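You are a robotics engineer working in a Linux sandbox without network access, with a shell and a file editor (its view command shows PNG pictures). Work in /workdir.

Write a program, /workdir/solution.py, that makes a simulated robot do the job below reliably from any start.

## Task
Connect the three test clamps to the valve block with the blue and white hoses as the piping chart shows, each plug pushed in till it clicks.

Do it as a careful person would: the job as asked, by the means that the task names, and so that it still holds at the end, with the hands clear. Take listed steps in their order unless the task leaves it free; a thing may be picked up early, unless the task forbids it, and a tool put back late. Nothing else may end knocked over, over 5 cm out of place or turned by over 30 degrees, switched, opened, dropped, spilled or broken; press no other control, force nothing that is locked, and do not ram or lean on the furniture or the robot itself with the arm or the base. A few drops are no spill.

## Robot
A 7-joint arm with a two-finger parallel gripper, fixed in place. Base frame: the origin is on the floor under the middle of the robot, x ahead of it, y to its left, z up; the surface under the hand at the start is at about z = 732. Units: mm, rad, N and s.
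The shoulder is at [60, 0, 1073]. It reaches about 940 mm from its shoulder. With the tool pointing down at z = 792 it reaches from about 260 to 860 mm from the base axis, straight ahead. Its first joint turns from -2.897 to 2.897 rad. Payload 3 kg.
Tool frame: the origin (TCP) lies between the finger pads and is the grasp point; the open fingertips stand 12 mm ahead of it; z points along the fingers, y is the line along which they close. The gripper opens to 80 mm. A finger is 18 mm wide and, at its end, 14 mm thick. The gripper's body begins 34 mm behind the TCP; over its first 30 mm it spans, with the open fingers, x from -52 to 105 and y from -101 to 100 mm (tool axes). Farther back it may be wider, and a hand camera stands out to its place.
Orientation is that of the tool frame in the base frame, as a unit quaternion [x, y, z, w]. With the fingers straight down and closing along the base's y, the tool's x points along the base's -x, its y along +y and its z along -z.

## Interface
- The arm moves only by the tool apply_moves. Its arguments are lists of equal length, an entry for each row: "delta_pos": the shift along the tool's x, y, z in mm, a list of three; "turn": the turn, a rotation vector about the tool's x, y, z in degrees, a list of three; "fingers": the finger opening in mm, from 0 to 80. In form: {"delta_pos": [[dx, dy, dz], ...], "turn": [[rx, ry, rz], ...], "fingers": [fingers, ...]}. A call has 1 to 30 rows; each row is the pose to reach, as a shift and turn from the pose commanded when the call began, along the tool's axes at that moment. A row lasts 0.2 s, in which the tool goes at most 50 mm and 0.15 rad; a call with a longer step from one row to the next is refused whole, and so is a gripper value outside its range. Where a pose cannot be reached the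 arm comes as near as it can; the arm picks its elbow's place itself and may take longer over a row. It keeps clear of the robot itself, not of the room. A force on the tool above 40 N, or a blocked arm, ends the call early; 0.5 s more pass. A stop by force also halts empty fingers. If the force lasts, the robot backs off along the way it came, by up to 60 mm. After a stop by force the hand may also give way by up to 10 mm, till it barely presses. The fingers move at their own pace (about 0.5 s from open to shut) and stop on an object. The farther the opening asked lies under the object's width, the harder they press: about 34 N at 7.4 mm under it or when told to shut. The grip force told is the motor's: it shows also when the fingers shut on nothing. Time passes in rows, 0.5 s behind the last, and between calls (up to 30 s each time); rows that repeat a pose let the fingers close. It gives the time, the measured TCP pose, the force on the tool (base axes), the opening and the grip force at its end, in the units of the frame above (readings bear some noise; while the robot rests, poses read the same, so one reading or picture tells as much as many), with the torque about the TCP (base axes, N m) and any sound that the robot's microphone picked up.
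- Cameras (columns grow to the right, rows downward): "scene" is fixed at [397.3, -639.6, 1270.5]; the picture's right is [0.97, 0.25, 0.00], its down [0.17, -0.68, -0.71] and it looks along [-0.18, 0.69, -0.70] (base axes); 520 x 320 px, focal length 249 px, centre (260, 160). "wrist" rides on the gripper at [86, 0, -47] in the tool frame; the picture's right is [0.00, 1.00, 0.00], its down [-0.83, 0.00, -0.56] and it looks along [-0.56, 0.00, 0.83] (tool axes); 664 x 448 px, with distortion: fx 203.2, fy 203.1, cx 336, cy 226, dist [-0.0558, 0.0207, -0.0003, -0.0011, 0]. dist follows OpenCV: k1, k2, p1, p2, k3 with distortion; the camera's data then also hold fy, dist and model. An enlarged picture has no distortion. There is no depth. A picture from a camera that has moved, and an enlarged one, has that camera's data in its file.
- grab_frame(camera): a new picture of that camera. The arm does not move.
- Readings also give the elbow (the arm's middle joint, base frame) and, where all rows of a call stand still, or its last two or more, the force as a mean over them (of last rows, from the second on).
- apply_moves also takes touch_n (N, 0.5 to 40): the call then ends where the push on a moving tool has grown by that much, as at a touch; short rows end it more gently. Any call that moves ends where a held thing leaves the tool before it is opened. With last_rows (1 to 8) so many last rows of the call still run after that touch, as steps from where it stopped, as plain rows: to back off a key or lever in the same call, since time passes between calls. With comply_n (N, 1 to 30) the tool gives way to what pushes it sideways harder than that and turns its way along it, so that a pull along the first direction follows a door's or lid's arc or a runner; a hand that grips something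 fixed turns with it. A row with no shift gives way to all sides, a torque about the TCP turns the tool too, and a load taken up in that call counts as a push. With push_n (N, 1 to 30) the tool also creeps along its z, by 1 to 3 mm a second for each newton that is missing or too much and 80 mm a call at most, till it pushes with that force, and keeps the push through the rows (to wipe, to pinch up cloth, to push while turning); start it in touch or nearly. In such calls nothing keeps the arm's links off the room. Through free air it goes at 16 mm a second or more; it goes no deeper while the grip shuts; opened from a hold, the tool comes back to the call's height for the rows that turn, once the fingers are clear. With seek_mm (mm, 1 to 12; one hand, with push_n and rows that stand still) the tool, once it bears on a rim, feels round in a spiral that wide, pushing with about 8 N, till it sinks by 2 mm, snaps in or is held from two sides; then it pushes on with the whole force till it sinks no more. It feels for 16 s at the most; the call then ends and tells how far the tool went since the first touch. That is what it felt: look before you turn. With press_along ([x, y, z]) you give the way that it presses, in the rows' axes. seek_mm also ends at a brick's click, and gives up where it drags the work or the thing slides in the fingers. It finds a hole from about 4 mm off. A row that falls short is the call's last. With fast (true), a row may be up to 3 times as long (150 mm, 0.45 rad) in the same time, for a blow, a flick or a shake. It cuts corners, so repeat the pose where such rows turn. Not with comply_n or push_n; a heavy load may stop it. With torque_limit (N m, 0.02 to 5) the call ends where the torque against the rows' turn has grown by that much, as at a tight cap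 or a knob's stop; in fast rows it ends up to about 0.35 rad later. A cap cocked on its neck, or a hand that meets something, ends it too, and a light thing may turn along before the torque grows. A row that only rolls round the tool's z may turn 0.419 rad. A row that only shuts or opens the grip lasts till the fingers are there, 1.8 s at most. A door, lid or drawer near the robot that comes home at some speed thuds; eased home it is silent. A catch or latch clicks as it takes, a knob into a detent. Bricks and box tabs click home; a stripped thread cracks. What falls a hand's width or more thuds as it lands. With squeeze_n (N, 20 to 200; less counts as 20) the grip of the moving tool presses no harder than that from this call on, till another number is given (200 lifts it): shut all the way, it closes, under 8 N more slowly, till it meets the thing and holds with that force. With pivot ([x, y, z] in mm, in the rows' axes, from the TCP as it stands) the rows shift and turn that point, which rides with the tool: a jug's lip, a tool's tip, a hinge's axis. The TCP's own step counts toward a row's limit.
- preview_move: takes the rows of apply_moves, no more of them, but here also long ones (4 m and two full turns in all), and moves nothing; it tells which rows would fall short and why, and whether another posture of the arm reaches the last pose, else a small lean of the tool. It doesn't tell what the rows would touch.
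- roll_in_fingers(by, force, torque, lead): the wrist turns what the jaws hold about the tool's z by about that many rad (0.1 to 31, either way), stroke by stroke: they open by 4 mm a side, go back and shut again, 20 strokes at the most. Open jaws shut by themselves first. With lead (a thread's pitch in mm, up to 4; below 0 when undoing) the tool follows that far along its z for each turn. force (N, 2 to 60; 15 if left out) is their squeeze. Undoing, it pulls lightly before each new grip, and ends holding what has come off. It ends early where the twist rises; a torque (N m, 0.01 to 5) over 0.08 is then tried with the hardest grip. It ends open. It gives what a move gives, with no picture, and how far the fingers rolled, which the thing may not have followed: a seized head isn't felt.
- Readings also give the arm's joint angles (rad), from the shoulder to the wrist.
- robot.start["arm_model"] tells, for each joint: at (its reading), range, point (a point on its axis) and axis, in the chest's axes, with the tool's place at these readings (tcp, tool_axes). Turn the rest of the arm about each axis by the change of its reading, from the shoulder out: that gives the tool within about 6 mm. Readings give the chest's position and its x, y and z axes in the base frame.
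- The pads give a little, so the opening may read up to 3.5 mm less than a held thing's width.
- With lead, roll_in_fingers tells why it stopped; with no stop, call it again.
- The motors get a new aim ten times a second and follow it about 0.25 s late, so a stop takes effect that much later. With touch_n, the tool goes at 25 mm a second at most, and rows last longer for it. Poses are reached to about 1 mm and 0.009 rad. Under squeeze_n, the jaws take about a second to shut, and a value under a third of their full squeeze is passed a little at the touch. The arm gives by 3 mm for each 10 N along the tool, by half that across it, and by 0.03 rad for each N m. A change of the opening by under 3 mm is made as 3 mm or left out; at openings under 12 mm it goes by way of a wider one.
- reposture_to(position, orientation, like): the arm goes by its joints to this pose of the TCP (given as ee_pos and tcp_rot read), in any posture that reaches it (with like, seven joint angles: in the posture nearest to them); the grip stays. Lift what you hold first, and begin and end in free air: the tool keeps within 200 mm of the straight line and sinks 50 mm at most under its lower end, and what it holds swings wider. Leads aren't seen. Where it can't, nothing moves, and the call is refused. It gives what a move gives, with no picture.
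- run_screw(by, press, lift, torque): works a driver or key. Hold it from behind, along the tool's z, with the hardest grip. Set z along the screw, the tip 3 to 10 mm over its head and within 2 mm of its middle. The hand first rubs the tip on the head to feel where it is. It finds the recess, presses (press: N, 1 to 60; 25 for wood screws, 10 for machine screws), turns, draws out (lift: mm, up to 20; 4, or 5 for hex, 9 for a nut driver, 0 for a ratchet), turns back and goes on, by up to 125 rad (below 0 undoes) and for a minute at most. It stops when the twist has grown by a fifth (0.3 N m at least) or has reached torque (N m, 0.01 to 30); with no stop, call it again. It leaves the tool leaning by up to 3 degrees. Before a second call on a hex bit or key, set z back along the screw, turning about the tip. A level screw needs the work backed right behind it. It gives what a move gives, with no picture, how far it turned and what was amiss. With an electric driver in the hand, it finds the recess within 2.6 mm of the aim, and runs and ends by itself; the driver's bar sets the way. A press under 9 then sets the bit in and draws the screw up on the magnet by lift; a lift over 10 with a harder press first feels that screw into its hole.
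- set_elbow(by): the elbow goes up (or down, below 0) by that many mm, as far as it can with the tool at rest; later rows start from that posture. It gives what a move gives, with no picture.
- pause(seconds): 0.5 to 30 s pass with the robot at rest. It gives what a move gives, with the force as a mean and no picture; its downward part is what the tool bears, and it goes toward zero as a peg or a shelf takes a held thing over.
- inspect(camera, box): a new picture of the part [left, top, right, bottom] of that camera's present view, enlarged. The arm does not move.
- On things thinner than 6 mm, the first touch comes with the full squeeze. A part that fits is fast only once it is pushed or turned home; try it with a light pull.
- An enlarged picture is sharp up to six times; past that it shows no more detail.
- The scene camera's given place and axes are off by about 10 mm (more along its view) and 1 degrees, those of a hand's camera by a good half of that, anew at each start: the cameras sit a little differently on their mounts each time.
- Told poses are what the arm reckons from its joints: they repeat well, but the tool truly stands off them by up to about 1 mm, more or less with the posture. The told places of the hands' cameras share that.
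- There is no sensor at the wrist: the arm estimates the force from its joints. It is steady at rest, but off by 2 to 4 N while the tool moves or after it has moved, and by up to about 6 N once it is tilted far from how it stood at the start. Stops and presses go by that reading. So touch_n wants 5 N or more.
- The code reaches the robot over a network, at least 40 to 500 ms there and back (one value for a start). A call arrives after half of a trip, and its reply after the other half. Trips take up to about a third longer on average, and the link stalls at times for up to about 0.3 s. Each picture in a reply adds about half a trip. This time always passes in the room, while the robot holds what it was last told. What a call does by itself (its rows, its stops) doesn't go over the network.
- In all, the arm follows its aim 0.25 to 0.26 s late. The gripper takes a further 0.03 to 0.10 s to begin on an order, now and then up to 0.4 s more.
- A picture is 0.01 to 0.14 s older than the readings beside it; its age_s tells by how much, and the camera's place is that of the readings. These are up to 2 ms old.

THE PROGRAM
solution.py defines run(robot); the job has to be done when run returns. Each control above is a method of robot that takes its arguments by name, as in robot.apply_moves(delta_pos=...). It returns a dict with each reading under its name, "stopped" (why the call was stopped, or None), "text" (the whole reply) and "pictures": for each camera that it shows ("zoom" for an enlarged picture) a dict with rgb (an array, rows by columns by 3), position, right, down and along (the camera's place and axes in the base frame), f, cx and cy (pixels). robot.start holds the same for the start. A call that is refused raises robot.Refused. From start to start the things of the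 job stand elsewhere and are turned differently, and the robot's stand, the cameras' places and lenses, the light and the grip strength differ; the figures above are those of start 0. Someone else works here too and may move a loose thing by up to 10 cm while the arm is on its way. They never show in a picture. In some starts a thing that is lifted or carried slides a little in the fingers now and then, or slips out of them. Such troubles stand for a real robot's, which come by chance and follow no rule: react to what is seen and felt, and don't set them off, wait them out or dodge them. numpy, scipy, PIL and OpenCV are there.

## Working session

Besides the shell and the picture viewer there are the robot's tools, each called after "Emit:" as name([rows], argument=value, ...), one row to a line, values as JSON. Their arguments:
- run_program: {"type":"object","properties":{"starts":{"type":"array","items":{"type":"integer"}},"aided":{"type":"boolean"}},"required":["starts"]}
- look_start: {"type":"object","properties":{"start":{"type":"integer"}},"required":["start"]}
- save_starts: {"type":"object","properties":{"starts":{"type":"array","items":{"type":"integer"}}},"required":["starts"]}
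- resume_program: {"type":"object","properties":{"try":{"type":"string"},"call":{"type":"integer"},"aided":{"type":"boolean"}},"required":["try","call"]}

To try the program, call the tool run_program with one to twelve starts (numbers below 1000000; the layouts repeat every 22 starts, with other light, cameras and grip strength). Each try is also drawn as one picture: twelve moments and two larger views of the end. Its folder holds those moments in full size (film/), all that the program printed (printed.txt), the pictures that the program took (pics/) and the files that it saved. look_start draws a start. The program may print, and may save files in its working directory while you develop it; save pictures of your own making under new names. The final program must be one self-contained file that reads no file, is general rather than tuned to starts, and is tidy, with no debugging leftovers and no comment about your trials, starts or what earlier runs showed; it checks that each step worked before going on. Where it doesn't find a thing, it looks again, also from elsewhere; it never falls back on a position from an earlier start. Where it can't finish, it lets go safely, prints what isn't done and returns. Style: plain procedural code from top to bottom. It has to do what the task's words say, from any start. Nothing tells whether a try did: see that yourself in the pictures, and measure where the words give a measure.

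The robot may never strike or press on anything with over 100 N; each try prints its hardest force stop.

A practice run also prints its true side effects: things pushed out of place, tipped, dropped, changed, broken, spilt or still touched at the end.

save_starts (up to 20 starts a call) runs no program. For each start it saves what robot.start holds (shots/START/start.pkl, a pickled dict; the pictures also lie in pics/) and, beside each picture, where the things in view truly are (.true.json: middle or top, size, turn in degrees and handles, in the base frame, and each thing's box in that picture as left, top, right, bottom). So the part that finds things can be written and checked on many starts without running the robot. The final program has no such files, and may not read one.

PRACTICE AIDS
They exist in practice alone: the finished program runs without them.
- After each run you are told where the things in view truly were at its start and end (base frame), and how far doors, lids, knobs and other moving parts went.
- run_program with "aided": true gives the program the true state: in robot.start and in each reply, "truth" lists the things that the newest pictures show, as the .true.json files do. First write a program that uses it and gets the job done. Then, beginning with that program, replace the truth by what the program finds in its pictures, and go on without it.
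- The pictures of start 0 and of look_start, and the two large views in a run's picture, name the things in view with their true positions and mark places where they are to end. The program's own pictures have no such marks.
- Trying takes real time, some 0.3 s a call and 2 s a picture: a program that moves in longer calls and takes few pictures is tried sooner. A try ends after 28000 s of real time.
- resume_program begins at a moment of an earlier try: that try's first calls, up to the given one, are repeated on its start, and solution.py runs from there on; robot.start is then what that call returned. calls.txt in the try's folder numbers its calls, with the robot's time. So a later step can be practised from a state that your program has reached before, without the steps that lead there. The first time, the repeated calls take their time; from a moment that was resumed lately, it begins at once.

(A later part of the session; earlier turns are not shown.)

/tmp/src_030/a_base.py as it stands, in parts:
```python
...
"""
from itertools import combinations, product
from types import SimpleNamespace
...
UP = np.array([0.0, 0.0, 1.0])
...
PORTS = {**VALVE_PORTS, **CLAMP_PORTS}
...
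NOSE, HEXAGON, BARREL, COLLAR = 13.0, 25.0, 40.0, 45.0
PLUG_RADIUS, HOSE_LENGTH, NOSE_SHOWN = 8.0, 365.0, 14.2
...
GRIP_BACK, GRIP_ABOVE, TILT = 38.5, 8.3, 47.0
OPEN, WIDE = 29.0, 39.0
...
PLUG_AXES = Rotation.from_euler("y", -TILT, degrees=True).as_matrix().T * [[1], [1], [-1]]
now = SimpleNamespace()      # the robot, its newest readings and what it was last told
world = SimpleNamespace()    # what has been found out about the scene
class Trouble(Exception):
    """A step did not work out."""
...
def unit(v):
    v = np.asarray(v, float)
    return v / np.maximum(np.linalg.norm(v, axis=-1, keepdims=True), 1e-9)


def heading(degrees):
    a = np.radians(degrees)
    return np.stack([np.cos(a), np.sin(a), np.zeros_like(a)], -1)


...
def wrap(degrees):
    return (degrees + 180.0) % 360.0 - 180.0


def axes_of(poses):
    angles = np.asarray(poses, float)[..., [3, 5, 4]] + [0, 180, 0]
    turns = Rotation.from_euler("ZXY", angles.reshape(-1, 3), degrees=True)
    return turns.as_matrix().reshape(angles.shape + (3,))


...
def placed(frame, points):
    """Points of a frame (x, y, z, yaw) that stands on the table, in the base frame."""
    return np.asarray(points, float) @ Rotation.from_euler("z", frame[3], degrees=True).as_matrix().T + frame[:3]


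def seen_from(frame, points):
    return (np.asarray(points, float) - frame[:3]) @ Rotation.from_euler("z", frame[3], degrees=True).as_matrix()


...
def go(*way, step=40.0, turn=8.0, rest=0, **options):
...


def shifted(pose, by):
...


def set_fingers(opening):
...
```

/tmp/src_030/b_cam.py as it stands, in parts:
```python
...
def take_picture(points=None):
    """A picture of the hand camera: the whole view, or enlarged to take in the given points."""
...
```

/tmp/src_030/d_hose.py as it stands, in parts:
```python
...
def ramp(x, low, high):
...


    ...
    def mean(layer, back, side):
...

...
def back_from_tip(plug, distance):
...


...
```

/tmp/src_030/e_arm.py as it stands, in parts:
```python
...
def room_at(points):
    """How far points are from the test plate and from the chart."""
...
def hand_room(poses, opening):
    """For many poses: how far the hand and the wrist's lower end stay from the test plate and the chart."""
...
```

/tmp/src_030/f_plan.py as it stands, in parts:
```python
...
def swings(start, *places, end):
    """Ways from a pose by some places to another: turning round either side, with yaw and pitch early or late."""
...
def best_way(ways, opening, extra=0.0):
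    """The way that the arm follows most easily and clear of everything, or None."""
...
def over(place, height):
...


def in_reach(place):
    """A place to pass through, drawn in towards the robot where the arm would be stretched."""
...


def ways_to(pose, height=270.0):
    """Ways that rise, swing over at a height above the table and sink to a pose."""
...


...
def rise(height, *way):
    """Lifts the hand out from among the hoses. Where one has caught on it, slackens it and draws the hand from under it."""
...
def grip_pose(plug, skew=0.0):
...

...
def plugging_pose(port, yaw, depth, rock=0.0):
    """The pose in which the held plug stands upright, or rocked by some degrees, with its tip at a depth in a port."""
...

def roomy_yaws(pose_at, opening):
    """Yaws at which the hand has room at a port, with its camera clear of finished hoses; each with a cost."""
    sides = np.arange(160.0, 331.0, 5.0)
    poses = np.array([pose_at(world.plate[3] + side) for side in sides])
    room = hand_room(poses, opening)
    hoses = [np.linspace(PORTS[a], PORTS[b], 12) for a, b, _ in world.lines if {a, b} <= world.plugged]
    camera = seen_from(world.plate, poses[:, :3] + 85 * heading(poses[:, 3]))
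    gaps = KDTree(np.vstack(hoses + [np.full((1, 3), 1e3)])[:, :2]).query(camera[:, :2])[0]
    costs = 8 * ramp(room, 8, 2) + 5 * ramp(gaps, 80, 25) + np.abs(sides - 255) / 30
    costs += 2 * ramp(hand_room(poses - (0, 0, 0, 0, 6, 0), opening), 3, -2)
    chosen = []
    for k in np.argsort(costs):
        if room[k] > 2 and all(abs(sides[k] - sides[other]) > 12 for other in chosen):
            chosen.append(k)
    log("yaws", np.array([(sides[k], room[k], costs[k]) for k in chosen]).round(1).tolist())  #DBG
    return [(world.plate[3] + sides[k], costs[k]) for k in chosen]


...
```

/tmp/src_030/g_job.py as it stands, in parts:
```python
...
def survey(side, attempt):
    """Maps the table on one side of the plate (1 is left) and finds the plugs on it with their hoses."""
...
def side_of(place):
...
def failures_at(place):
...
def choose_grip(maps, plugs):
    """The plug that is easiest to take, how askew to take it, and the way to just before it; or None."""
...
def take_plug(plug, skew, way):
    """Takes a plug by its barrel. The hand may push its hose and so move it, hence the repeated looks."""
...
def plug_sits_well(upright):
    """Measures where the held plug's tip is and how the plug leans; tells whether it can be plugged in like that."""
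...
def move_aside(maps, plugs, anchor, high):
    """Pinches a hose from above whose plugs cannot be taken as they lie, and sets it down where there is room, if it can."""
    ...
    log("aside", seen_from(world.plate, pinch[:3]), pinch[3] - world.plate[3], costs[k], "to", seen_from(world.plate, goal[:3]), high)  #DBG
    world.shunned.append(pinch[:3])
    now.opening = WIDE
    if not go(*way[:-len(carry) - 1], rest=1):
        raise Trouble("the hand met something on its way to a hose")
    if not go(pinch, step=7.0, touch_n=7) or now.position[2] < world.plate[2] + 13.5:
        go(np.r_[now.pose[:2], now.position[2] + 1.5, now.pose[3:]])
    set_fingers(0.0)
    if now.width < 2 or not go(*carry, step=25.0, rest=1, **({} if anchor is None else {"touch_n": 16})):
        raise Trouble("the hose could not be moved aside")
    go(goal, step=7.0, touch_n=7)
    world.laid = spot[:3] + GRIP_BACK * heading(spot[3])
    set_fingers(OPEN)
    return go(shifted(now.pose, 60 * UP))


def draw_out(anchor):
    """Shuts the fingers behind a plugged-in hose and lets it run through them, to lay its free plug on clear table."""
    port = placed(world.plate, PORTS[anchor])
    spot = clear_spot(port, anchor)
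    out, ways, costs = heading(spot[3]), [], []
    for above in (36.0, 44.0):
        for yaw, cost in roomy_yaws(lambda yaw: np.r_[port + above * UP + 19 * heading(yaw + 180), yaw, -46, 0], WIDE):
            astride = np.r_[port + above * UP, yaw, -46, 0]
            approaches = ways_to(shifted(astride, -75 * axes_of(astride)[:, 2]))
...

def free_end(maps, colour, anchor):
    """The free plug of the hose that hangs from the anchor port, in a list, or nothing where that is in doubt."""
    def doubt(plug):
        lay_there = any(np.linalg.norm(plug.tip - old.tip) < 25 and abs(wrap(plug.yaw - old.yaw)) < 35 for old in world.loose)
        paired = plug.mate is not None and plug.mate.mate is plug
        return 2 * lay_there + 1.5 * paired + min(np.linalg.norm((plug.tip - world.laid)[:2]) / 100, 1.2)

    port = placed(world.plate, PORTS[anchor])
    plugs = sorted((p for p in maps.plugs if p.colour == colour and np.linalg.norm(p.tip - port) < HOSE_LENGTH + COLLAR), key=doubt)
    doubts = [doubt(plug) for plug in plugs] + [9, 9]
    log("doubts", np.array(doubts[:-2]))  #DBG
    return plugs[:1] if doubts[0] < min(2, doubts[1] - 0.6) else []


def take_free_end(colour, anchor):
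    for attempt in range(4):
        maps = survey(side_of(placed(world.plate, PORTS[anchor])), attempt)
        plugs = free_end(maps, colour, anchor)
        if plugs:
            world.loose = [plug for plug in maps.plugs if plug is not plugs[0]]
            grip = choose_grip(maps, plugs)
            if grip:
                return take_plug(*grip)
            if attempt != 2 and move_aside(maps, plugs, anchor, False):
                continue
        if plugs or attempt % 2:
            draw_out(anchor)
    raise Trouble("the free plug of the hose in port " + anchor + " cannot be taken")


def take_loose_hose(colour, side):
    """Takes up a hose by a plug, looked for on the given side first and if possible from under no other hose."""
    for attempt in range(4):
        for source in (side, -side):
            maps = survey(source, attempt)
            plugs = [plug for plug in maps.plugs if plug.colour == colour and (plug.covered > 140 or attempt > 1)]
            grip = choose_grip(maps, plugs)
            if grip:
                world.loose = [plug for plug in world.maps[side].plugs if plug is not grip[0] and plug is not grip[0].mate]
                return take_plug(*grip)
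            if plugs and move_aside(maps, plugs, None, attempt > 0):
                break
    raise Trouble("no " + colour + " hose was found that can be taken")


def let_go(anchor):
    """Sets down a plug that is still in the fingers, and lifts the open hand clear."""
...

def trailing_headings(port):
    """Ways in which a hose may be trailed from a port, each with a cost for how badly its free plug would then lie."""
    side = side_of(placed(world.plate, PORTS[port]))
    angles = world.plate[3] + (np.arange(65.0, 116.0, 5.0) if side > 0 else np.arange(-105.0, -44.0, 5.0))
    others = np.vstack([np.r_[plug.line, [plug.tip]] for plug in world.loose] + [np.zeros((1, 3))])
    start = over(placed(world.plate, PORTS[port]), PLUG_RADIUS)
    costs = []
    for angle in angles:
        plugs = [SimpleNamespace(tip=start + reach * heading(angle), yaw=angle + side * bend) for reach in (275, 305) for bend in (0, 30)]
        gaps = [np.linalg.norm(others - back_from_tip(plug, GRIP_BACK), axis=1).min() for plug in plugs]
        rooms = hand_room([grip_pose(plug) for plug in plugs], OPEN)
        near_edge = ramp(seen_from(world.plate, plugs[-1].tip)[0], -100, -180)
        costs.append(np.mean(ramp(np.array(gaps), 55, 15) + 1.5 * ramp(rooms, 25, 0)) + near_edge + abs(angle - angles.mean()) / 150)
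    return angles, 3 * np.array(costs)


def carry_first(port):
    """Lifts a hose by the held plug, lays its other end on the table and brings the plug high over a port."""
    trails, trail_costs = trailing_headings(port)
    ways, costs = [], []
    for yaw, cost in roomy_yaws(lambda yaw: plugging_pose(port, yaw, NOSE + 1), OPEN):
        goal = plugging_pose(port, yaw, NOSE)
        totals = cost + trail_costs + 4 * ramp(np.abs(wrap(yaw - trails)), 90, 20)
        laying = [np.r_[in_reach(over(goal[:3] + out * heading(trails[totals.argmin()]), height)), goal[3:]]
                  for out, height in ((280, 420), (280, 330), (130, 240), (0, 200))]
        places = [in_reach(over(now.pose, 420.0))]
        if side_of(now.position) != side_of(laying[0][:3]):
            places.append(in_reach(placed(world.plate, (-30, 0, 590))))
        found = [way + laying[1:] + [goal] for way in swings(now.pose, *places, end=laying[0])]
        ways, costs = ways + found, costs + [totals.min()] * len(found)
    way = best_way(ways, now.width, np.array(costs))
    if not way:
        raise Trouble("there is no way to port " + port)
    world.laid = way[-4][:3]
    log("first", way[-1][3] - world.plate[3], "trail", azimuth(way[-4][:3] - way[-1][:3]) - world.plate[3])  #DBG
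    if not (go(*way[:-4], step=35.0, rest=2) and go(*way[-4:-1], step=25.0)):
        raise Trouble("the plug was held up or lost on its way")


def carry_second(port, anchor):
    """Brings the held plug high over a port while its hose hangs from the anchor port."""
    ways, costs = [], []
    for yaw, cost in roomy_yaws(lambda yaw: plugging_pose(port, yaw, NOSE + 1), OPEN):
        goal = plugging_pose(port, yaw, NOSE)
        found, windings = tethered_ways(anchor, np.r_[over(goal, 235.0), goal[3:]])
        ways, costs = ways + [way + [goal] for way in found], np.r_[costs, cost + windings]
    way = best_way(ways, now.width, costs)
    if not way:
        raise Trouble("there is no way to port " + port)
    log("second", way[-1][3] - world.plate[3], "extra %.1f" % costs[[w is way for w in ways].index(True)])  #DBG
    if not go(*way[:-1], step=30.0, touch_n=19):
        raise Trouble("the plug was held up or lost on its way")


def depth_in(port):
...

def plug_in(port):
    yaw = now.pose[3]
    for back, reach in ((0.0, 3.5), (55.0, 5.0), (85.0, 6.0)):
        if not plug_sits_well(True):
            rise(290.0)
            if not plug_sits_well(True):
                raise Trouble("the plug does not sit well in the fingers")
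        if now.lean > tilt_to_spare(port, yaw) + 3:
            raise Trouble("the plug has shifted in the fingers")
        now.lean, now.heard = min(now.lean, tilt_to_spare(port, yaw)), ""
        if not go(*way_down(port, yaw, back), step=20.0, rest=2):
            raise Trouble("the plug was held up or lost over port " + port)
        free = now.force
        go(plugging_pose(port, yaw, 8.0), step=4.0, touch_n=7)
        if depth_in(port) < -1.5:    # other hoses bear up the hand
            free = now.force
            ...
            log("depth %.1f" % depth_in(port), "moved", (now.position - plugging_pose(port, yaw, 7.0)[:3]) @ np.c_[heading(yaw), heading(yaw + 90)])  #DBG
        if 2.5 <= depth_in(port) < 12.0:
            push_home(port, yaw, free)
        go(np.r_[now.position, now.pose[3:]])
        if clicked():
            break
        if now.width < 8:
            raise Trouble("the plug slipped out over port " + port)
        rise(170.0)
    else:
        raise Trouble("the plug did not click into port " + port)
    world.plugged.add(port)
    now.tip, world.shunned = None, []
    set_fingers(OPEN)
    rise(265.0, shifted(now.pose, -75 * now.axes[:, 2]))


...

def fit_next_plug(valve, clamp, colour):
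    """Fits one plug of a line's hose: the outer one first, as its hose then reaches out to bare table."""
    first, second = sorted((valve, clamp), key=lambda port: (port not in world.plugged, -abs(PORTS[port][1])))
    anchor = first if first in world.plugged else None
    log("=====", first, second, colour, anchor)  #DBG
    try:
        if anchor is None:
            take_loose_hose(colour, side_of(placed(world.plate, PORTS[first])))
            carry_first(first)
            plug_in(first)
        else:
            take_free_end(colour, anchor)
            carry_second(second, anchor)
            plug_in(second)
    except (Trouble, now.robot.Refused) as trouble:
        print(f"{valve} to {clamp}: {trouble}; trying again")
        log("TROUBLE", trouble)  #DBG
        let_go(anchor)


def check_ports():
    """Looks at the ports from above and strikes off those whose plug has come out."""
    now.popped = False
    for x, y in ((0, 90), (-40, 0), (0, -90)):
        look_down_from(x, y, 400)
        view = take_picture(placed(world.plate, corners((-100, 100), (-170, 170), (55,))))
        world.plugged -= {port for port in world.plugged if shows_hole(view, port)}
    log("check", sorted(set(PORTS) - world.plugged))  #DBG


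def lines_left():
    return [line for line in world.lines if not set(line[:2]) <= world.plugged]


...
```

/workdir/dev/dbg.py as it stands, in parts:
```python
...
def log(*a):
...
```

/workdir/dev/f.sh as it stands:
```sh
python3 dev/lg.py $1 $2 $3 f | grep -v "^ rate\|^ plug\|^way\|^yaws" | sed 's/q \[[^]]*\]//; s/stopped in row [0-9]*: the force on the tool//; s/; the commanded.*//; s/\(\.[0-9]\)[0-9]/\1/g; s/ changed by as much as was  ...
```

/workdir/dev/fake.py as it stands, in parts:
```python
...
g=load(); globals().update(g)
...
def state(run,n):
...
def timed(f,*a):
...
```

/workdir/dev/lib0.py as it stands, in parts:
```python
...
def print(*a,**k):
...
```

View /workdir/v/a.png

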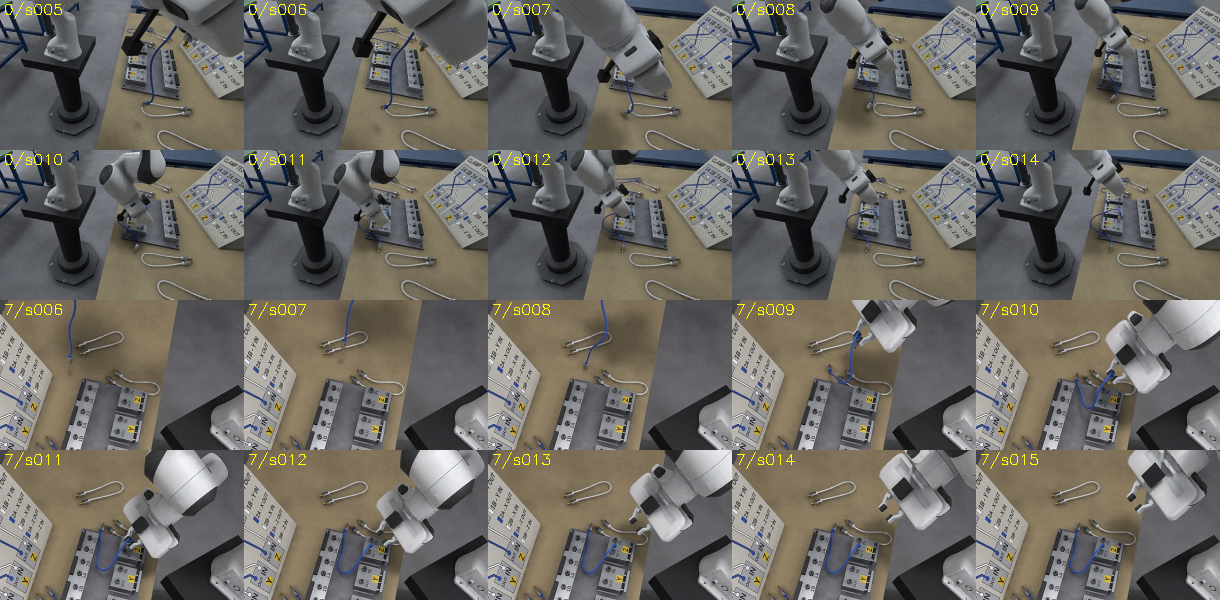

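```bash
cd /workdir; python3 dev/mv.py v/a.png 4 0.45 runs/030_start5/v0{45,46,49,50}.pkl runs/030_start0/v0{57,58,61,62,63,66,67}.pkl; dev/f.sh 030_start5 49 49 130;  dev/f.sh 030_start0 57 66 150 | grep -v "^close\|^slide\|^elbow\|^doubts\|^#\|^spot" | head -48
```

```text
#49 t=583.5
held 36.2 -0.2 -3.5 (-8.7) lean 0.0 clear 0.7 width 14.4
first 290.0 trail 90.0
send 30 t 590.8 to [ 374.6 100.2 1310.8 202.7 43.4 0. ] err [-1.1 0.1 -0.5] F [-2. -1.3 -2.3] w 14.4 
send 18 t 595.0 to [ 340.5 466.0 1140.8 289.9 -43. 0. ] err [-2.6 -0.3 -0.0] F [ 0.6 -0.6 -0.5] w 14.4 
send 17 t 599.1 to [340.3 186.0 920.8 289.9 -43. 0. ] err [-1.2 -1.2 0.1] F [-0.6 1.2 1.4] w 14.4 
aside [ -8.2 -216.1 16. ] -94.2 1.2 to [ 40. -350. 20.] False
send 18 t 682.0 to [ 548.4 -216.2 761.4 -94. 0. 0. ] err [ 1.3 -1.1 -0.1] F [ 1.8 -0.6 -0.8] w 39.2 
send 4 t 683.9 to [ 548.4 -216.2 736.4 -94. 0. 0. ] err [ 2.2 -1.1 1.3] F [-0.2 0.4 1.9] w 39.6  TOUCH
send 1 t 684.8 to [ 550.7 -217.4 739.3 -94.1 0.1 0.1] err [-0.2 0. -0.2] F [ 0.8 0.5 -0.6] w 38.4 
send 3 t 686.2 to [ 550.7 -217.4 739.3 -94.1 0.1 0.1] err [-0.2 -0.1 -0.2] F [ 0.7 0.4 -0.5 ] w 16.8 
send 10 t 693.0 to [ 597.3 -349.8 760.4 -67.0 0. 0. ] err [-17.5 35.7 9.2] F [-5.8 6.2 -2.4] w 16.8  TOUCH
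TROUBLE the hose could not be moved aside
send 3 t 696.4 to [ 579.8 -314.1 769.7 -72.4 -0.8 -0.4] err [-1.1 1.5 -0.7] F [-0.2 0.6 -0.8] w 28.8 
send 6 t 698.9 to [ 580.1 -314.3 810.4 -72.4 -0.8 -0.4] err [ 1.6 -2.1 0.9] F [0. 0.1 0. ] w 28.8 
===== Z OUT 3A blue Z OUT
send 23 t 704.2 to [ 614.4 -250.4 1132.0 -179.7 16.2 0. ] err [ 1.3 -0.5 0.9] F [ 0.2 -0.3 -0.3] w 28.8 
send 17 t 709.5 to [ 561.8 -253.2 791.7 -97. 47. 0. ] err [ 2.3 -2.2 0.7] F [-0.3 3.9 -1.8] w 28.8 
send 2 t 710.8 to [ 559.4 -272.8 756.7 -96.2 47. 0. ] err [ 3.0 -2.3 1.2] F [-1.2 3.4 -2.5] w 28.8 
send 3 t 712.2 to [ 559.4 -272.8 736.7 -96.2 47. 0. ] err [ 3.0 -2. 0.9] F [-1.7 4.6 -1.8] w 28.8 
send 3 t 714.0 to [ 559.4 -272.8 736.7 -96.2 47. 0. ] err [ 2.2 -2.1 1.7] F [-1.2 4.8 -1.7] w 14.8 
took high 1.7 width 14.8
send 3 t 715.2 to [ 559.4 -272.8 791.7 -96.2 47. 0. ] err [ 1.3 -1.5 0.9] F [-3.5 3.9 -3.1] w 14.8 
held 36.9 -0.8 -14.0 (-10.0) lean -14.1 clear 0.8 width 14.8
second 270.0 extra 0.5
heard thud
send 19 t 721.5 to [622.3 -84.2 955.4 -89.7 -30.9 0. ] err [ -65.7 -176.8 -46.8] F [-0.9 1.4 -1.2] w 0.0  stopped in row 7: the held thing left the to
TROUBLE the plug was held up or lost on its way
send 3 t 724.5 to [ 556.6 -261.1 908.6 -96.3 23.2 0.5] err [ 0. 0.1 -0.4] F [-1. 1.4 -0.9] w 28.8 
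send 4 t 726.4 to [ 557.5 -251.2 931.5 -96.3 23.2 0.5] err [-0.2 0.4 0.3] F [-1.6 1.2 -1.8] w 28.8 
===== Z OUT 3A blue Z OUT
send 17 t 730.5 to [ 614.4 -250.4 1132.0 -179.7 16.2 0. ] err [ 0.3 -0.2 -0.2] F [1.4 1.2 0.3] w 28.8 
aside [ 12.8 -257.9 16. ] -91.2 0.4 to [ 40. -370. 20.] False
send 20 t 736.8 to [ 569.7 -257.8 761.4 -91. 0. 0. ] err [ 0.0 -0.3 0.1] F [ 0.9 0.7 -0.4] w 39.2 
send 4 t 738.9 to [ 569.7 -257.8 736.4 -91. 0. 0. ] err [ 0.2 -0.7 0.8] F [ 2.2 -0.4 2.2] w 39.2  TOUCH
send 1 t 739.7 to [ 570. -258.6 738.8 -91.1 0.2 0.0] err [ 0. 0.2 -0.3] F [ 2.5 -0.4 -0.5] w 39.2 
send 3 t 741.1 to [ 570. -258.6 738.8 -91.1 0.2 0.0] err [ 0.1 0.1 -0.2] F [ 2.6 -0.3 -0.2] w 15.2 
send 9 t 746.0 to [ 597.4 -369.8 760.4 -68.5 0. 0. ] err [-17.6 54.8 8.0] F [-4.9 4.5 -2.2] w 15.2  TOUCH
TROUBLE the hose could not be moved aside
send 3 t 749.4 to [ 579.8 -315. 768.5 -77.8 -0.8 -0.5] err [-0.9 0.8 -0.8] F [-0.7 0.4 -1.7] w 29.2 
send 6 t 751.9 to [ 580.2 -315.3 810.4 -77.8 -0.8 -0.5] err [ 1.2 -1.2 1.8] F [-0.1 -1. -0.9] w 29.2 
===== Z OUT 3A blue Z OUT
send 23 t 757.2 to [ 614.4 -250.4 1132.0 -179.7 16.2 0. ] err [ 0.4 -0.4 0.8] F [ 0.8 -0.9 -0.7] w 29.2 
send 17 t 762.9 to [ 580.4 -246.7 791.7 -124. 47. 0. ] err [ 2.5 -1.9 1.2] F [-0.5 3.1 -1.1] w 40.4 
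send 1 t 764.1 to [ 569.5 -262.3 756.7 -124.7 47. 0. ] err [ 2.6 -1.4 1.3] F [ 0.6 3.2 -0.5] w 40.4 
send 3 t 765.5 to [ 569.5 -262.3 736.7 -124.7 47. 0. ] err [ 2.2 -1.6 1.5] F [ 0.9 3.8 -1.5] w 40.4 
send 3 t 767.2 to [ 569.5 -262.3 736.7 -124.7 47. 0. ] err [ 1.9 -1.6 1.2] F [ 0.1 4.2 -1.4] w 14.4 
took high 1.2 width 14.4
send 3 t 768.4 to [ 569.5 -262.3 791.7 -124.7 47. 0. ] err [ 1.1 -0.7 0.1] F [-2.3 5. -2.7] w 14.4 
held 42.7 -1.0 -9.8 (-9.5) lean -16.2 clear 0.8 width 14.4
second 270.0 extra 1.0
send 19 t 773.9 to [622.0 -77.1 955.4 -89.7 -28.8 0. ] err [ -62.9 -177.1 -104.9] F [-5.6 5.4 -6.6] w 14.4  TOUCH
TROUBLE the plug was held up or lost on its way
send 8 t 776.9 to [ 559.1 -254.3 920.4 -124.6 34.0 -0.1] err [ -5.8 2. -61.3] F [-4.1 4. -6.4] w 14.4  TOUCH
```

View /workdir/v/a.png

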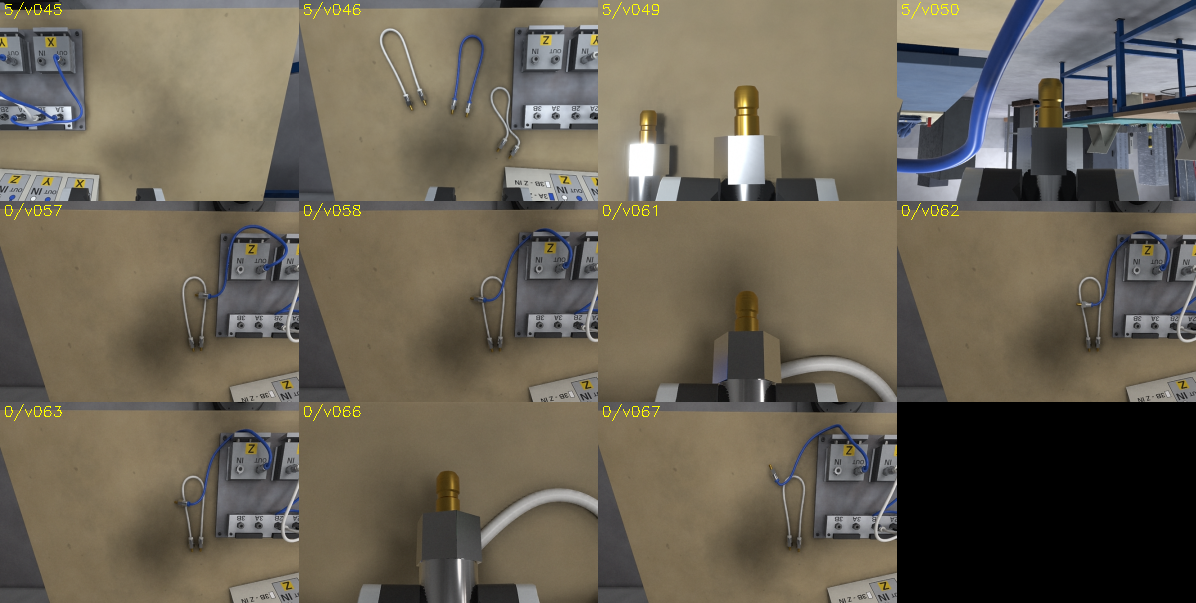

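```bash
cd /workdir; python3 - <<'E'
p='src/g_job.py'; s=open(p).read()
def between(a,b,new):
    global s
    i=s.index(a); j=s.index(b,i); s=s[:i]+new+s[j:]
between("def draw_out(anchor):","def free_end(",'''def unplug(port):
    """Takes a plug out of its port again, so that its hose can be laid out anew."""
    now.tip, now.lean, now.opening = np.array([GRIP_BACK, 0, -GRIP_ABOVE]) @ PLUG_AXES, 0.0, OPEN
    ways, costs = [], []
    for yaw, cost in roomy_yaws(port):
        pose = plugging_pose(port, yaw, NOSE)
        found = [way + [pose] for way in ways_to(shifted(pose, -75 * axes_of(pose)[:, 2]))]
        ways, costs = ways + found, costs + [cost + 3 * failures_at(pose[:3] + 100 * heading(yaw))] * len(found)
    way = best_way(ways, OPEN, np.array(costs))
    tip, now.tip = now.tip, None
    if not way:
        raise Trouble("there is no way to the plug in port " + port)
    log("unplug", port, way[-1][3] - world.plate[3])  #DBG
    world.shunned.append(way[-1][:3] + 100 * heading(way[-1][3]))
    if not (go(*way[:-1], rest=1) and go(way[-1], step=10.0, touch_n=14) and set_fingers(0.0) and 12 < now.width < 18.5):
        raise Trouble("the plug in port " + port + " could not be gripped")
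    take_picture()  #DBG
    now.tip = tip
    world.plugged.discard(port)
    if not go(shifted(now.pose, 30 * UP), step=3.0) or not go(np.r_[in_reach(over(now.pose, 400.0)), now.pose[3:]], step=10.0, touch_n=15):
        now.popped = True
        raise Trouble("the hose in port " + port + " could not be lifted out")
    now.popped = False
    if not plug_sits_well(True):
        raise Trouble("the plug does not sit well in the fingers")


''')
between("def take_free_end(colour, anchor):","def take_loose_hose(",'''def take_free_end(colour, anchor):
    """Takes the free plug of the hose that hangs from the anchor port; tells whether it lay so that it could be taken."""
    for attempt in range(4):
        maps = survey(side_of(placed(world.plate, PORTS[anchor])), attempt)
        plugs = free_end(maps, colour, anchor)
        if plugs:
            world.loose = [plug for plug in maps.plugs if plug is not plugs[0]]
            grip = choose_grip(maps, plugs)
            if grip:
                take_plug(*grip)
                return True
        if not (plugs and attempt < 3 and move_aside(maps, plugs, anchor, False)) and attempt > 0:
            return False
    return False


''')
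between("def trailing_headings(port):","def carry_second(",'''def best_trail(port, yaw):
    """The heading along which to trail a hose from a port, and a cost for how badly its free plug would then lie.

    The hose leaves the hand on the side away from the camera, and only then bends towards the heading."""
    place = over(placed(world.plate, PORTS[port]), PLUG_RADIUS)
    side, start = side_of(place), place - 70 * heading(yaw)
    angles = world.plate[3] + side * np.arange(55.0, 121.0, 5.0)
    others = np.vstack([np.r_[plug.line, [plug.tip]] for plug in world.loose] + [np.zeros((1, 3))])
    costs = []
    for angle in angles:
        plugs = [SimpleNamespace(tip=start + reach * heading(angle), yaw=angle + side * bend) for reach in (205, 235) for bend in (0, 30)]
        gaps = [np.linalg.norm(others - back_from_tip(plug, GRIP_BACK), axis=1).min() for plug in plugs]
        rooms = hand_room([grip_pose(plug) for plug in plugs], OPEN)
        near_edge = ramp(seen_from(world.plate, plugs[-1].tip)[0], -100, -180)
        costs.append(np.mean(ramp(np.array(gaps), 55, 15) + 1.5 * ramp(rooms, 25, 0)) + near_edge + abs(angle - angles.mean()) / 150
                     + ramp(abs(wrap(yaw + 180 - angle)), 60, 150) * 2 + failures_at(place + 280 * heading(angle)))
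    return angles[np.argmin(costs)], 3 * min(costs)


def carry_first(ports):
    """Lifts a hose by the held plug, lays its other end on the table and brings the plug over one of some ports.

    Gives that port, and a pose on the way to it in which no other hose hides the plug."""
    ways, costs, goals = [], [], []
    for port in ports:
        for yaw, cost in roomy_yaws(port):
            trail, trail_cost = best_trail(port, yaw)
            goal = plugging_pose(port, yaw, NOSE)
            # A hose that has to bend round the hand is drawn in less when the hand comes in low.
            low = np.interp(abs(wrap(yaw + 180 - trail)), (50, 80), (200, PORTS[port][2] + 56))
            laying = [np.r_[in_reach(over(goal[:3] + out * heading(trail), height)), goal[3:]]
                      for out, height in ((290, 420), (290, 320), (140, low + 45), (0, low))]
            places = [in_reach(over(now.pose, 420.0))]
            if side_of(now.position) != side_of(laying[0][:3]):
                places += [in_reach(placed(world.plate, (-30, y * side_of(now.position), 600))) for y in (180, 0, -260)]
            found = [way + laying[1:] + [goal] for way in swings(now.pose, *places, end=laying[0])]
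            ways, costs, goals = ways + found, costs + [cost + trail_cost] * len(found), goals + [(port, trail)] * len(found)
    way = best_way(ways, now.width, np.array(costs))
    if not way:
        raise Trouble("there is no way to port " + ports[0])
    port, trail = goals[[other is way for other in ways].index(True)]
    place = placed(world.plate, PORTS[port])
    world.laid, world.trail = place - 70 * heading(way[-1][3]) + 210 * heading(trail), place + 280 * heading(trail)
    log("first", way[-1][3] - world.plate[3], "trail", trail - world.plate[3], port)  #DBG
    if not (go(*way[:-4], step=35.0, rest=2) and go(*way[-4:-1], step=25.0)):
        raise Trouble("the plug was held up or lost on its way")
    return port, way[-3]


''')
s=s.replace('''    """Brings the held plug high over a port while its hose hangs from the anchor port."""''','''    """Brings the held plug high over a port while its hose hangs from the anchor port. Gives what carry_first gives."""''')
s=s.replace("    for yaw, cost in roomy_yaws(lambda yaw: plugging_pose(port, yaw, NOSE + 1), OPEN):\n        goal = plugging_pose(port, yaw, NOSE)\n        found, windings","    for yaw, cost in roomy_yaws(port):\n        goal = plugging_pose(port, yaw, NOSE)\n        found, windings")
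s=s.replace('''    if not go(*way[:-1], step=30.0, touch_n=19):
        raise Trouble("the plug was held up or lost on its way")
''','''    if not go(*way[:-1], step=30.0, touch_n=19):
        raise Trouble("the plug was held up or lost on its way")
    return port, shifted(way[-2], 55 * UP)
''')
s=s.replace('''def plug_in(port):
    yaw = now.pose[3]
''','''def plug_in(port, aloft):
    yaw = now.pose[3]
''')
s=s.replace('''            rise(290.0)
            if not plug_sits_well(True):
                raise Trouble("the plug does not sit well in the fingers")
''','''            pose = now.pose
            if not (go(aloft, step=10.0, touch_n=15) and plug_sits_well(True) and go(pose, step=25.0)):
                raise Trouble("the plug does not sit well in the fingers")
''')
s=s.replace("        rise(170.0)\n    else:","        rise(150.0)\n    else:")
between("def fit_next_plug(","def check_ports(",'''def fit_next_plug(valve, clamp, colour):
    """Fits one plug of a line's hose: an outer one first, as its hose then reaches out to bare table."""
    outer, inner = sorted((valve, clamp), key=lambda port: -abs(PORTS[port][1]))
    anchor = next((port for port in (outer, inner) if port in world.plugged), None)
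    log("=====", outer, inner, colour, anchor)  #DBG
    try:
        if anchor is None:
            take_loose_hose(colour, side_of(placed(world.plate, PORTS[outer])))
        elif not take_free_end(colour, anchor):
            world.shunned.append(world.trail)
            unplug(anchor)
            anchor = None
        if anchor is None:
            plug_in(*carry_first([outer, inner] if PORTS[inner][1] / PORTS[outer][1] > 0.5 else [outer]))
        else:
            plug_in(*carry_second(inner if anchor == outer else outer, anchor))
    except (Trouble, now.robot.Refused) as trouble:
        print(f"{valve} to {clamp}: {trouble}; trying again")
        log("TROUBLE", trouble)  #DBG
        let_go(anchor if anchor in world.plugged else None)


''')
s=s.replace('''    return [line for line in world.lines if not set(line[:2]) <= world.plugged]
''','''    """The lines that are not connected, those that are half done first."""
    lines = [line for line in world.lines if not set(line[:2]) <= world.plugged]
    return sorted(lines, key=lambda line: world.plugged.isdisjoint(line[:2]))
''')
s=s.replace('''    if now.width < 2 or not go(*carry, step=25.0, rest=1, **({} if anchor is None else {"touch_n": 16})):
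        raise Trouble("the hose could not be moved aside")
    go(goal, step=7.0, touch_n=7)
    world.laid = spot[:3] + GRIP_BACK * heading(spot[3])
''','''    if now.width < 2:
        raise Trouble("the fingers did not close on a hose")
    if not go(*carry, step=25.0, rest=1, **({} if anchor is None else {"touch_n": 16})):
        if anchor is None or room_at(over(now.position, 20.0)) < 40:
            raise Trouble("the hose could not be moved aside")
        goal = np.r_[now.pose[:2] + 15 * unit(pinch[:2] - now.pose[:2]), goal[2], now.pose[3:]]
    go(goal, step=7.0, touch_n=7)
    world.laid = goal[:3] + GRIP_BACK * heading(spot[3])
''')
open(p,'w').write(s)
p='src/f_plan.py'; s=open(p).read()
s=s.replace('''def roomy_yaws(pose_at, opening):''','''def roomy_yaws(port):''')
s=s.replace('''    poses = np.array([pose_at(world.plate[3] + side) for side in sides])
    room = hand_room(poses, opening)
''','''    poses = np.array([plugging_pose(port, world.plate[3] + side, NOSE + 1) for side in sides])
    room = hand_room(poses, OPEN)
''').replace("hand_room(poses - (0, 0, 0, 0, 6, 0), opening)","hand_room(poses - (0, 0, 0, 0, 6, 0), OPEN)")
open(p,'w').write(s)
E
sed -i 's/from itertools import combinations, product/from itertools import combinations/' src/a_base.py; grep -n "product\|combinations" src/*.py; ./mk.sh
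cat > dev/t18.py <<'E'
exec(open('dev/fake.py').read())
_l=g['log']; g['log']=lambda *a: None if a[0] in('  plug','  rate') else _l(*a)
for r,n,p in (('030_start0',55,['Z OUT','3A']),('030_start5',93,['Z OUT','3A']),('030_start7',157,['Z OUT','3A']),('030_start8',61,['Z OUT','3A']),('030_start0',76,['Z IN','3B']),('030_start5',107,['Z IN','3B']),('030_start5',49,['X IN']),('030_start7',46,['X IN']),('030_start8',51,['X IN']),('030_start0',45,['X IN'])):
    state(r,n); print(r,p); timed(carry_first,p)
E
python3 dev/t18.py 2>&1 | cut -c1-200
```

```text
src/a_base.py:6:from itertools import combinations
src/c_plate.py:18:    for trio in combinations(labels, 3):
030_start0 ['Z OUT', '3A']
yaws [[255.0, 10.2, 0.0], [240.0, 10.4, 0.5], [270.0, 11.1, 0.5], [285.0, 10.2, 1.0], [220.0, 10.2, 1.2], [300.0, 10.4, 1.5], [205.0, 10.2, 1.7], [315.0, 11.3, 2.0], [190.0, 10.4, 2.2], [330.0, 10.4, 
yaws [[255.0, 9.6, 0.0], [240.0, 9.6, 0.5], [270.0, 9.6, 0.5], [285.0, 9.6, 1.0], [300.0, 9.6, 1.5], [315.0, 9.6, 2.0], [330.0, 9.6, 2.5], [225.0, 6.4, 3.2]]
way 290 of 432 cost 13.2 step 0.30 margin 0.56 ends [-0.72  0.6   0.46  2.15  1.05  0.57 -2.34]
first 240.0 trail -55.0 3A
   -- carry_first 1.5 s
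030_start5 ['Z OUT', '3A']
yaws [[255.0, 10.5, 0.0], [240.0, 11.2, 0.5], [270.0, 11.1, 0.5], [285.0, 10.5, 1.0], [220.0, 10.9, 1.2], [300.0, 11.2, 1.5], [205.0, 10.8, 1.7], [315.0, 12.1, 2.0], [190.0, 10.5, 2.2], [330.0, 11.2, 
yaws [[255.0, 9.6, 0.0], [240.0, 9.6, 0.5], [270.0, 9.6, 0.5], [285.0, 9.6, 1.0], [300.0, 9.6, 1.5], [315.0, 9.6, 2.0], [330.0, 9.6, 2.5], [225.0, 6.0, 3.6]]
way 411 of 456 cost 16.8 step 0.21 margin 0.27 ends [ 0.18  0.5  -0.31  2.2   0.61  1.21 -2.94]
first 315.0 trail -120.0 3A
   -- carry_first 1.3 s
030_start7 ['Z OUT', '3A']
yaws [[255.0, 10.2, 0.0], [240.0, 10.4, 0.5], [270.0, 11.1, 0.5], [285.0, 10.2, 1.0], [220.0, 10.1, 1.2], [300.0, 10.4, 1.5], [205.0, 10.2, 1.7], [315.0, 11.3, 2.0], [190.0, 10.4, 2.2], [330.0, 10.4, 
yaws [[255.0, 9.6, 0.0], [240.0, 9.6, 0.5], [270.0, 9.6, 0.5], [285.0, 9.6, 1.0], [300.0, 9.6, 1.5], [315.0, 9.6, 2.0], [330.0, 9.6, 2.5], [225.0, 6.4, 3.1]]
way 112 of 456 cost 15.2 step 0.25 margin 0.17 ends [ 1.    0.18 -0.17  2.72  2.24  0.59 -2.83]
first 219.99999999999997 trail -55.0 Z OUT
   -- carry_first 1.2 s
030_start8 ['Z OUT', '3A']
yaws [[255.0, 10.3, 0.0], [240.0, 10.7, 0.5], [270.0, 11.1, 0.5], [285.0, 10.3, 1.0], [220.0, 10.4, 1.2], [300.0, 10.7, 1.5], [205.0, 10.4, 1.7], [315.0, 11.6, 2.0], [190.0, 10.4, 2.2], [330.0, 10.7, 
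yaws [[255.0, 9.6, 0.0], [240.0, 9.6, 0.5], [270.0, 9.6, 0.5], [285.0, 9.6, 1.0], [300.0, 9.6, 1.5], [315.0, 9.6, 2.0], [330.0, 9.6, 2.5], [225.0, 6.2, 3.4]]
way 324 of 480 cost 14.6 step 0.26 margin 0.85 ends [-0.3   0.63  0.04  1.97  1.22  0.75 -2.34]
first 240.0 trail -55.0 3A
   -- carry_first 1.2 s
030_start0 ['Z IN', '3B']
yaws [[255.0, 10.2, 0.0], [240.0, 10.5, 0.5], [270.0, 11.1, 0.5], [225.0, 11.4, 1.0], [285.0, 10.2, 1.0], [300.0, 10.5, 1.5], [210.0, 10.5, 1.5], [195.0, 9.8, 2.0], [315.0, 11.4, 2.0], [330.0, 10.5, 2
yaws [[255.0, 9.6, 0.0], [240.0, 10.5, 0.5], [270.0, 9.6, 0.5], [285.0, 9.6, 1.0], [215.0, 9.9, 1.3], [300.0, 9.6, 1.5], [315.0, 9.6, 2.0], [330.0, 9.6, 2.5]]
way 351 of 408 cost 9.4 step 0.34 margin 0.43 ends [-0.52  0.53  0.24  2.17  1.62  0.47 -2.47]
first 215.0 trail -65.0 3B
   -- carry_first 1.1 s
030_start5 ['Z IN', '3B']
yaws [[255.0, 10.2, 0.0], [240.0, 10.3, 0.5], [270.0, 11.1, 0.5], [225.0, 11.1, 1.0], [285.0, 10.2, 1.0], [300.0, 10.3, 1.5], [210.0, 10.3, 1.5], [195.0, 9.7, 2.0], [315.0, 11.1, 2.0], [330.0, 10.3, 2
yaws [[255.0, 9.6, 0.0], [240.0, 10.3, 0.5], [270.0, 9.6, 0.5], [285.0, 9.6, 1.0], [215.0, 10.5, 1.3], [300.0, 9.6, 1.5], [315.0, 9.6, 2.0], [330.0, 9.6, 2.5]]
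way 304 of 384 cost 12.5 step 0.30 margin 0.35 ends [-0.39  0.25  0.22  2.65  2.13  0.55 -2.87]
first 215.0 trail -55.0 3B
   -- carry_first 1.1 s
030_start5 ['X IN']
yaws [[195.0, 9.9, 2.0], [180.0, 10.5, 2.5], [165.0, 6.9, 4.5], [250.0, 7.8, 6.3], [290.0, 7.8, 6.4], [210.0, 3.5, 8.8], [225.0, 3.5, 10.3], [305.0, 3.5, 14.2], [320.0, 3.5, 14.7]]
way 108 of 216 cost 13.3 step 0.21 margin 0.17 ends [ 0.9   0.18 -0.54  2.75  1.38  0.86 -2.83]
first 290.0 trail 90.0 X IN
   -- carry_first 0.7 s
030_start7 ['X IN']
yaws [[195.0, 9.6, 2.0], [180.0, 10.5, 2.5], [165.0, 6.9, 4.5], [245.0, 7.9, 5.9], [290.0, 9.0, 6.2], [210.0, 3.8, 8.5], [225.0, 3.5, 10.4], [330.0, 3.7, 14.1], [305.0, 3.5, 14.1]]
way 108 of 216 cost 11.6 step 0.22 margin 0.57 ends [ 1.08  0.36  0.04  2.4   1.17  0.82 -2.61]
first 290.0 trail 90.0 X IN
   -- carry_first 0.6 s
030_start8 ['X IN']
yaws [[195.0, 9.8, 2.0], [180.0, 10.5, 2.5], [165.0, 6.8, 4.5], [250.0, 8.2, 6.1], [290.0, 8.2, 6.2], [210.0, 3.6, 8.5], [225.0, 3.5, 10.3], [305.0, 3.5, 14.2], [320.0, 3.5, 14.7]]
way 108 of 216 cost 11.1 step 0.15 margin 0.54 ends [-0.02  0.48 -0.    2.19  0.86  1.   -2.61]
first 290.0 trail 90.0 X IN
   -- carry_first 0.6 s
030_start0 ['X IN']
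yaws [[195.0, 9.8, 2.0], [180.0, 10.5, 2.5], [165.0, 6.8, 4.5], [250.0, 8.1, 6.1], [290.0, 8.1, 6.2], [210.0, 3.6, 8.6], [225.0, 3.5, 10.3], [305.0, 3.5, 14.2], [320.0, 3.5, 14.7]]
way 108 of 204 cost 12.0 step 0.19 margin 0.64 ends [ 0.4   0.42 -0.41  2.33  1.03  1.08 -2.75]
first 290.0 trail 90.0 X IN
   -- carry_first 0.6 s
```

```bash
cd /workdir; python3 - <<'E'
p='src/f_plan.py'; s=open(p).read()
s=s.replace('''def roomy_yaws(port):
    """Yaws at which the hand has room at a port, with its camera clear of finished hoses; each with a cost."""
    sides = np.arange(160.0, 331.0, 5.0)
''','''def roomy_yaws(port, side=1):
    """Yaws at which the hand has room at a port, each with a cost: least with the fingers towards a side (1 is left)
    and the camera clear of finished hoses."""
    sides = 180 + side * np.arange(-20.0, 151.0, 5.0)
''').replace("np.abs(sides - 255) / 30","np.abs(sides - 180 - side * 75) / 30")
open(p,'w').write(s)
p='src/g_job.py'; s=open(p).read()
s=s.replace('''        for yaw, cost in roomy_yaws(port):
            trail, trail_cost''','''        for yaw, cost in roomy_yaws(port, np.sign(PORTS[port][1])):
            trail, trail_cost''')
s=s.replace('''        near_edge = ramp(seen_from(world.plate, plugs[-1].tip)[0], -100, -180)
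''','''        x, y, _ = seen_from(world.plate, plugs[-1].tip)
        near_edge = ramp(x, -100, -180) + 2 * ramp(abs(y), 340, 200)
''')
open(p,'w').write(s)
E
./mk.sh; python3 dev/t18.py 2>&1 | grep -v "^   --" | cut -c1-180
```

```text
030_start0 ['Z OUT', '3A']
yaws [[165.0, 10.2, 2.0], [180.0, 11.1, 2.5], [195.0, 10.2, 3.0], [110.0, 8.2, 6.1], [70.0, 8.2, 6.2], [150.0, 3.6, 8.6], [135.0, 3.5, 10.3], [30.0, 3.3, 12.4], [45.0, 3.5, 12.9]]
yaws [[45.0, 4.4, 8.2], [30.0, 3.5, 10.0], [135.0, 4.4, 10.7], [60.0, 3.5, 11.7], [115.0, 3.5, 12.8]]
way 50 of 336 cost 18.5 step 0.26 margin 0.41 ends [-0.45  0.25  0.18  2.59  2.37  0.48 -2.87]
first 195.0 trail -85.0 Z OUT
030_start5 ['Z OUT', '3A']
yaws [[165.0, 10.5, 2.0], [180.0, 11.1, 2.5], [195.0, 10.5, 3.0], [105.0, 7.5, 6.9], [70.0, 6.4, 8.2], [120.0, 5.3, 8.8], [150.0, 3.5, 9.0], [135.0, 3.5, 10.2], [40.0, 3.5, 12.6], 
yaws [[40.0, 5.0, 7.0], [135.0, 4.7, 10.4], [55.0, 3.5, 11.1], [115.0, 3.5, 12.8], [100.0, 3.5, 13.2]]
way 267 of 360 cost 31.9 step 0.25 margin 0.04 ends [-1.53 -0.94  2.    2.82 -0.29 -0.27  1.8 ]
first 135.0 trail -95.0 3A
030_start7 ['Z OUT', '3A']
yaws [[165.0, 10.2, 2.0], [180.0, 11.1, 2.5], [195.0, 10.2, 3.0], [110.0, 8.2, 6.1], [70.0, 8.2, 6.2], [150.0, 3.6, 8.5], [135.0, 3.5, 10.3], [30.0, 3.3, 12.3], [45.0, 3.5, 12.9]]
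yaws [[45.0, 4.4, 8.2], [30.0, 3.5, 10.0], [135.0, 4.4, 10.7], [60.0, 3.5, 11.7], [115.0, 3.5, 12.8]]
way 66 of 336 cost 32.4 step 0.35 margin 0.04 ends [ 1.87  0.27 -0.88  2.73  2.81  0.56 -2.74]
first 195.0 trail -75.0 Z OUT
030_start8 ['Z OUT', '3A']
yaws [[165.0, 10.3, 2.0], [180.0, 11.1, 2.5], [195.0, 10.3, 3.0], [110.0, 7.5, 6.7], [70.0, 7.5, 6.8], [150.0, 3.5, 9.0], [135.0, 3.5, 10.3], [40.0, 3.5, 12.5], [55.0, 3.5, 14.0]]
yaws [[45.0, 4.7, 7.7], [30.0, 3.5, 10.0], [135.0, 4.7, 10.3], [60.0, 3.5, 11.7], [115.0, 3.5, 12.8], [100.0, 2.7, 14.2]]
way 24 of 348 cost 18.4 step 0.35 margin 0.19 ends [ 0.38  0.37 -0.52  2.47  2.67  0.46 -2.66]
first 180.0 trail -90.0 Z OUT
030_start0 ['Z IN', '3B']
yaws [[170.0, 9.0, 2.2], [185.0, 10.1, 2.7], [200.0, 10.1, 3.2], [140.0, 4.9, 6.3], [155.0, 3.5, 9.2], [125.0, 3.5, 9.9], [45.0, 5.1, 11.1], [110.0, 3.5, 11.5], [70.0, 3.5, 12.7]]
yaws [[45.0, 5.1, 7.1], [135.0, 5.1, 9.9], [30.0, 3.5, 10.0], [115.0, 3.5, 11.7], [60.0, 3.5, 11.7], [150.0, 2.7, 15.0], [100.0, 2.1, 15.1]]
way 27 of 384 cost 9.4 step 0.28 margin 0.40 ends [-0.47  0.27  0.11  2.55  2.46  0.46 -2.88]
first 185.0 trail -70.0 Z IN
030_start5 ['Z IN', '3B']
yaws [[170.0, 8.8, 2.2], [185.0, 10.0, 2.7], [200.0, 9.8, 3.2], [140.0, 5.2, 5.9], [155.0, 3.5, 9.2], [125.0, 3.5, 10.0], [40.0, 5.2, 11.2], [110.0, 3.5, 11.5], [70.0, 3.5, 12.8], 
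yaws [[40.0, 5.2, 6.9], [135.0, 4.8, 10.4], [55.0, 3.5, 11.1], [115.0, 3.5, 11.7], [150.0, 2.7, 15.0]]
way 257 of 360 cost 26.9 step 0.34 margin 0.19 ends [ 1.44  1.54 -1.32  2.13  0.94  1.52  1.85]
first 40.0 trail -85.0 3B
030_start5 ['X IN']
yaws [[195.0, 9.9, 2.0], [180.0, 10.5, 2.5], [165.0, 6.9, 4.5], [250.0, 7.8, 6.3], [290.0, 7.8, 6.4], [210.0, 3.5, 8.8], [225.0, 3.5, 10.3], [305.0, 3.5, 14.2], [320.0, 3.5, 14.7]]
way 108 of 216 cost 13.3 step 0.21 margin 0.17 ends [ 0.9   0.18 -0.54  2.75  1.38  0.86 -2.83]
first 290.0 trail 90.0 X IN
030_start7 ['X IN']
yaws [[195.0, 9.6, 2.0], [180.0, 10.5, 2.5], [165.0, 6.9, 4.5], [245.0, 7.9, 5.9], [290.0, 9.0, 6.2], [210.0, 3.8, 8.5], [225.0, 3.5, 10.4], [330.0, 3.7, 14.1], [305.0, 3.5, 14.1]]
way 108 of 216 cost 11.6 step 0.22 margin 0.57 ends [ 1.08  0.36  0.04  2.4   1.17  0.82 -2.61]
first 290.0 trail 90.0 X IN
030_start8 ['X IN']
yaws [[195.0, 9.8, 2.0], [180.0, 10.5, 2.5], [165.0, 6.8, 4.5], [250.0, 8.2, 6.1], [290.0, 8.2, 6.2], [210.0, 3.6, 8.5], [225.0, 3.5, 10.3], [305.0, 3.5, 14.2], [320.0, 3.5, 14.7]]
way 108 of 216 cost 11.1 step 0.15 margin 0.54 ends [-0.02  0.48 -0.    2.19  0.86  1.   -2.61]
first 290.0 trail 90.0 X IN
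030_start0 ['X IN']
yaws [[195.0, 9.8, 2.0], [180.0, 10.5, 2.5], [165.0, 6.8, 4.5], [250.0, 8.1, 6.1], [290.0, 8.1, 6.2], [210.0, 3.6, 8.6], [225.0, 3.5, 10.3], [305.0, 3.5, 14.2], [320.0, 3.5, 14.7]]
way 108 of 204 cost 12.0 step 0.19 margin 0.64 ends [ 0.4   0.42 -0.41  2.33  1.03  1.08 -2.75]
first 290.0 trail 90.0 X IN
```

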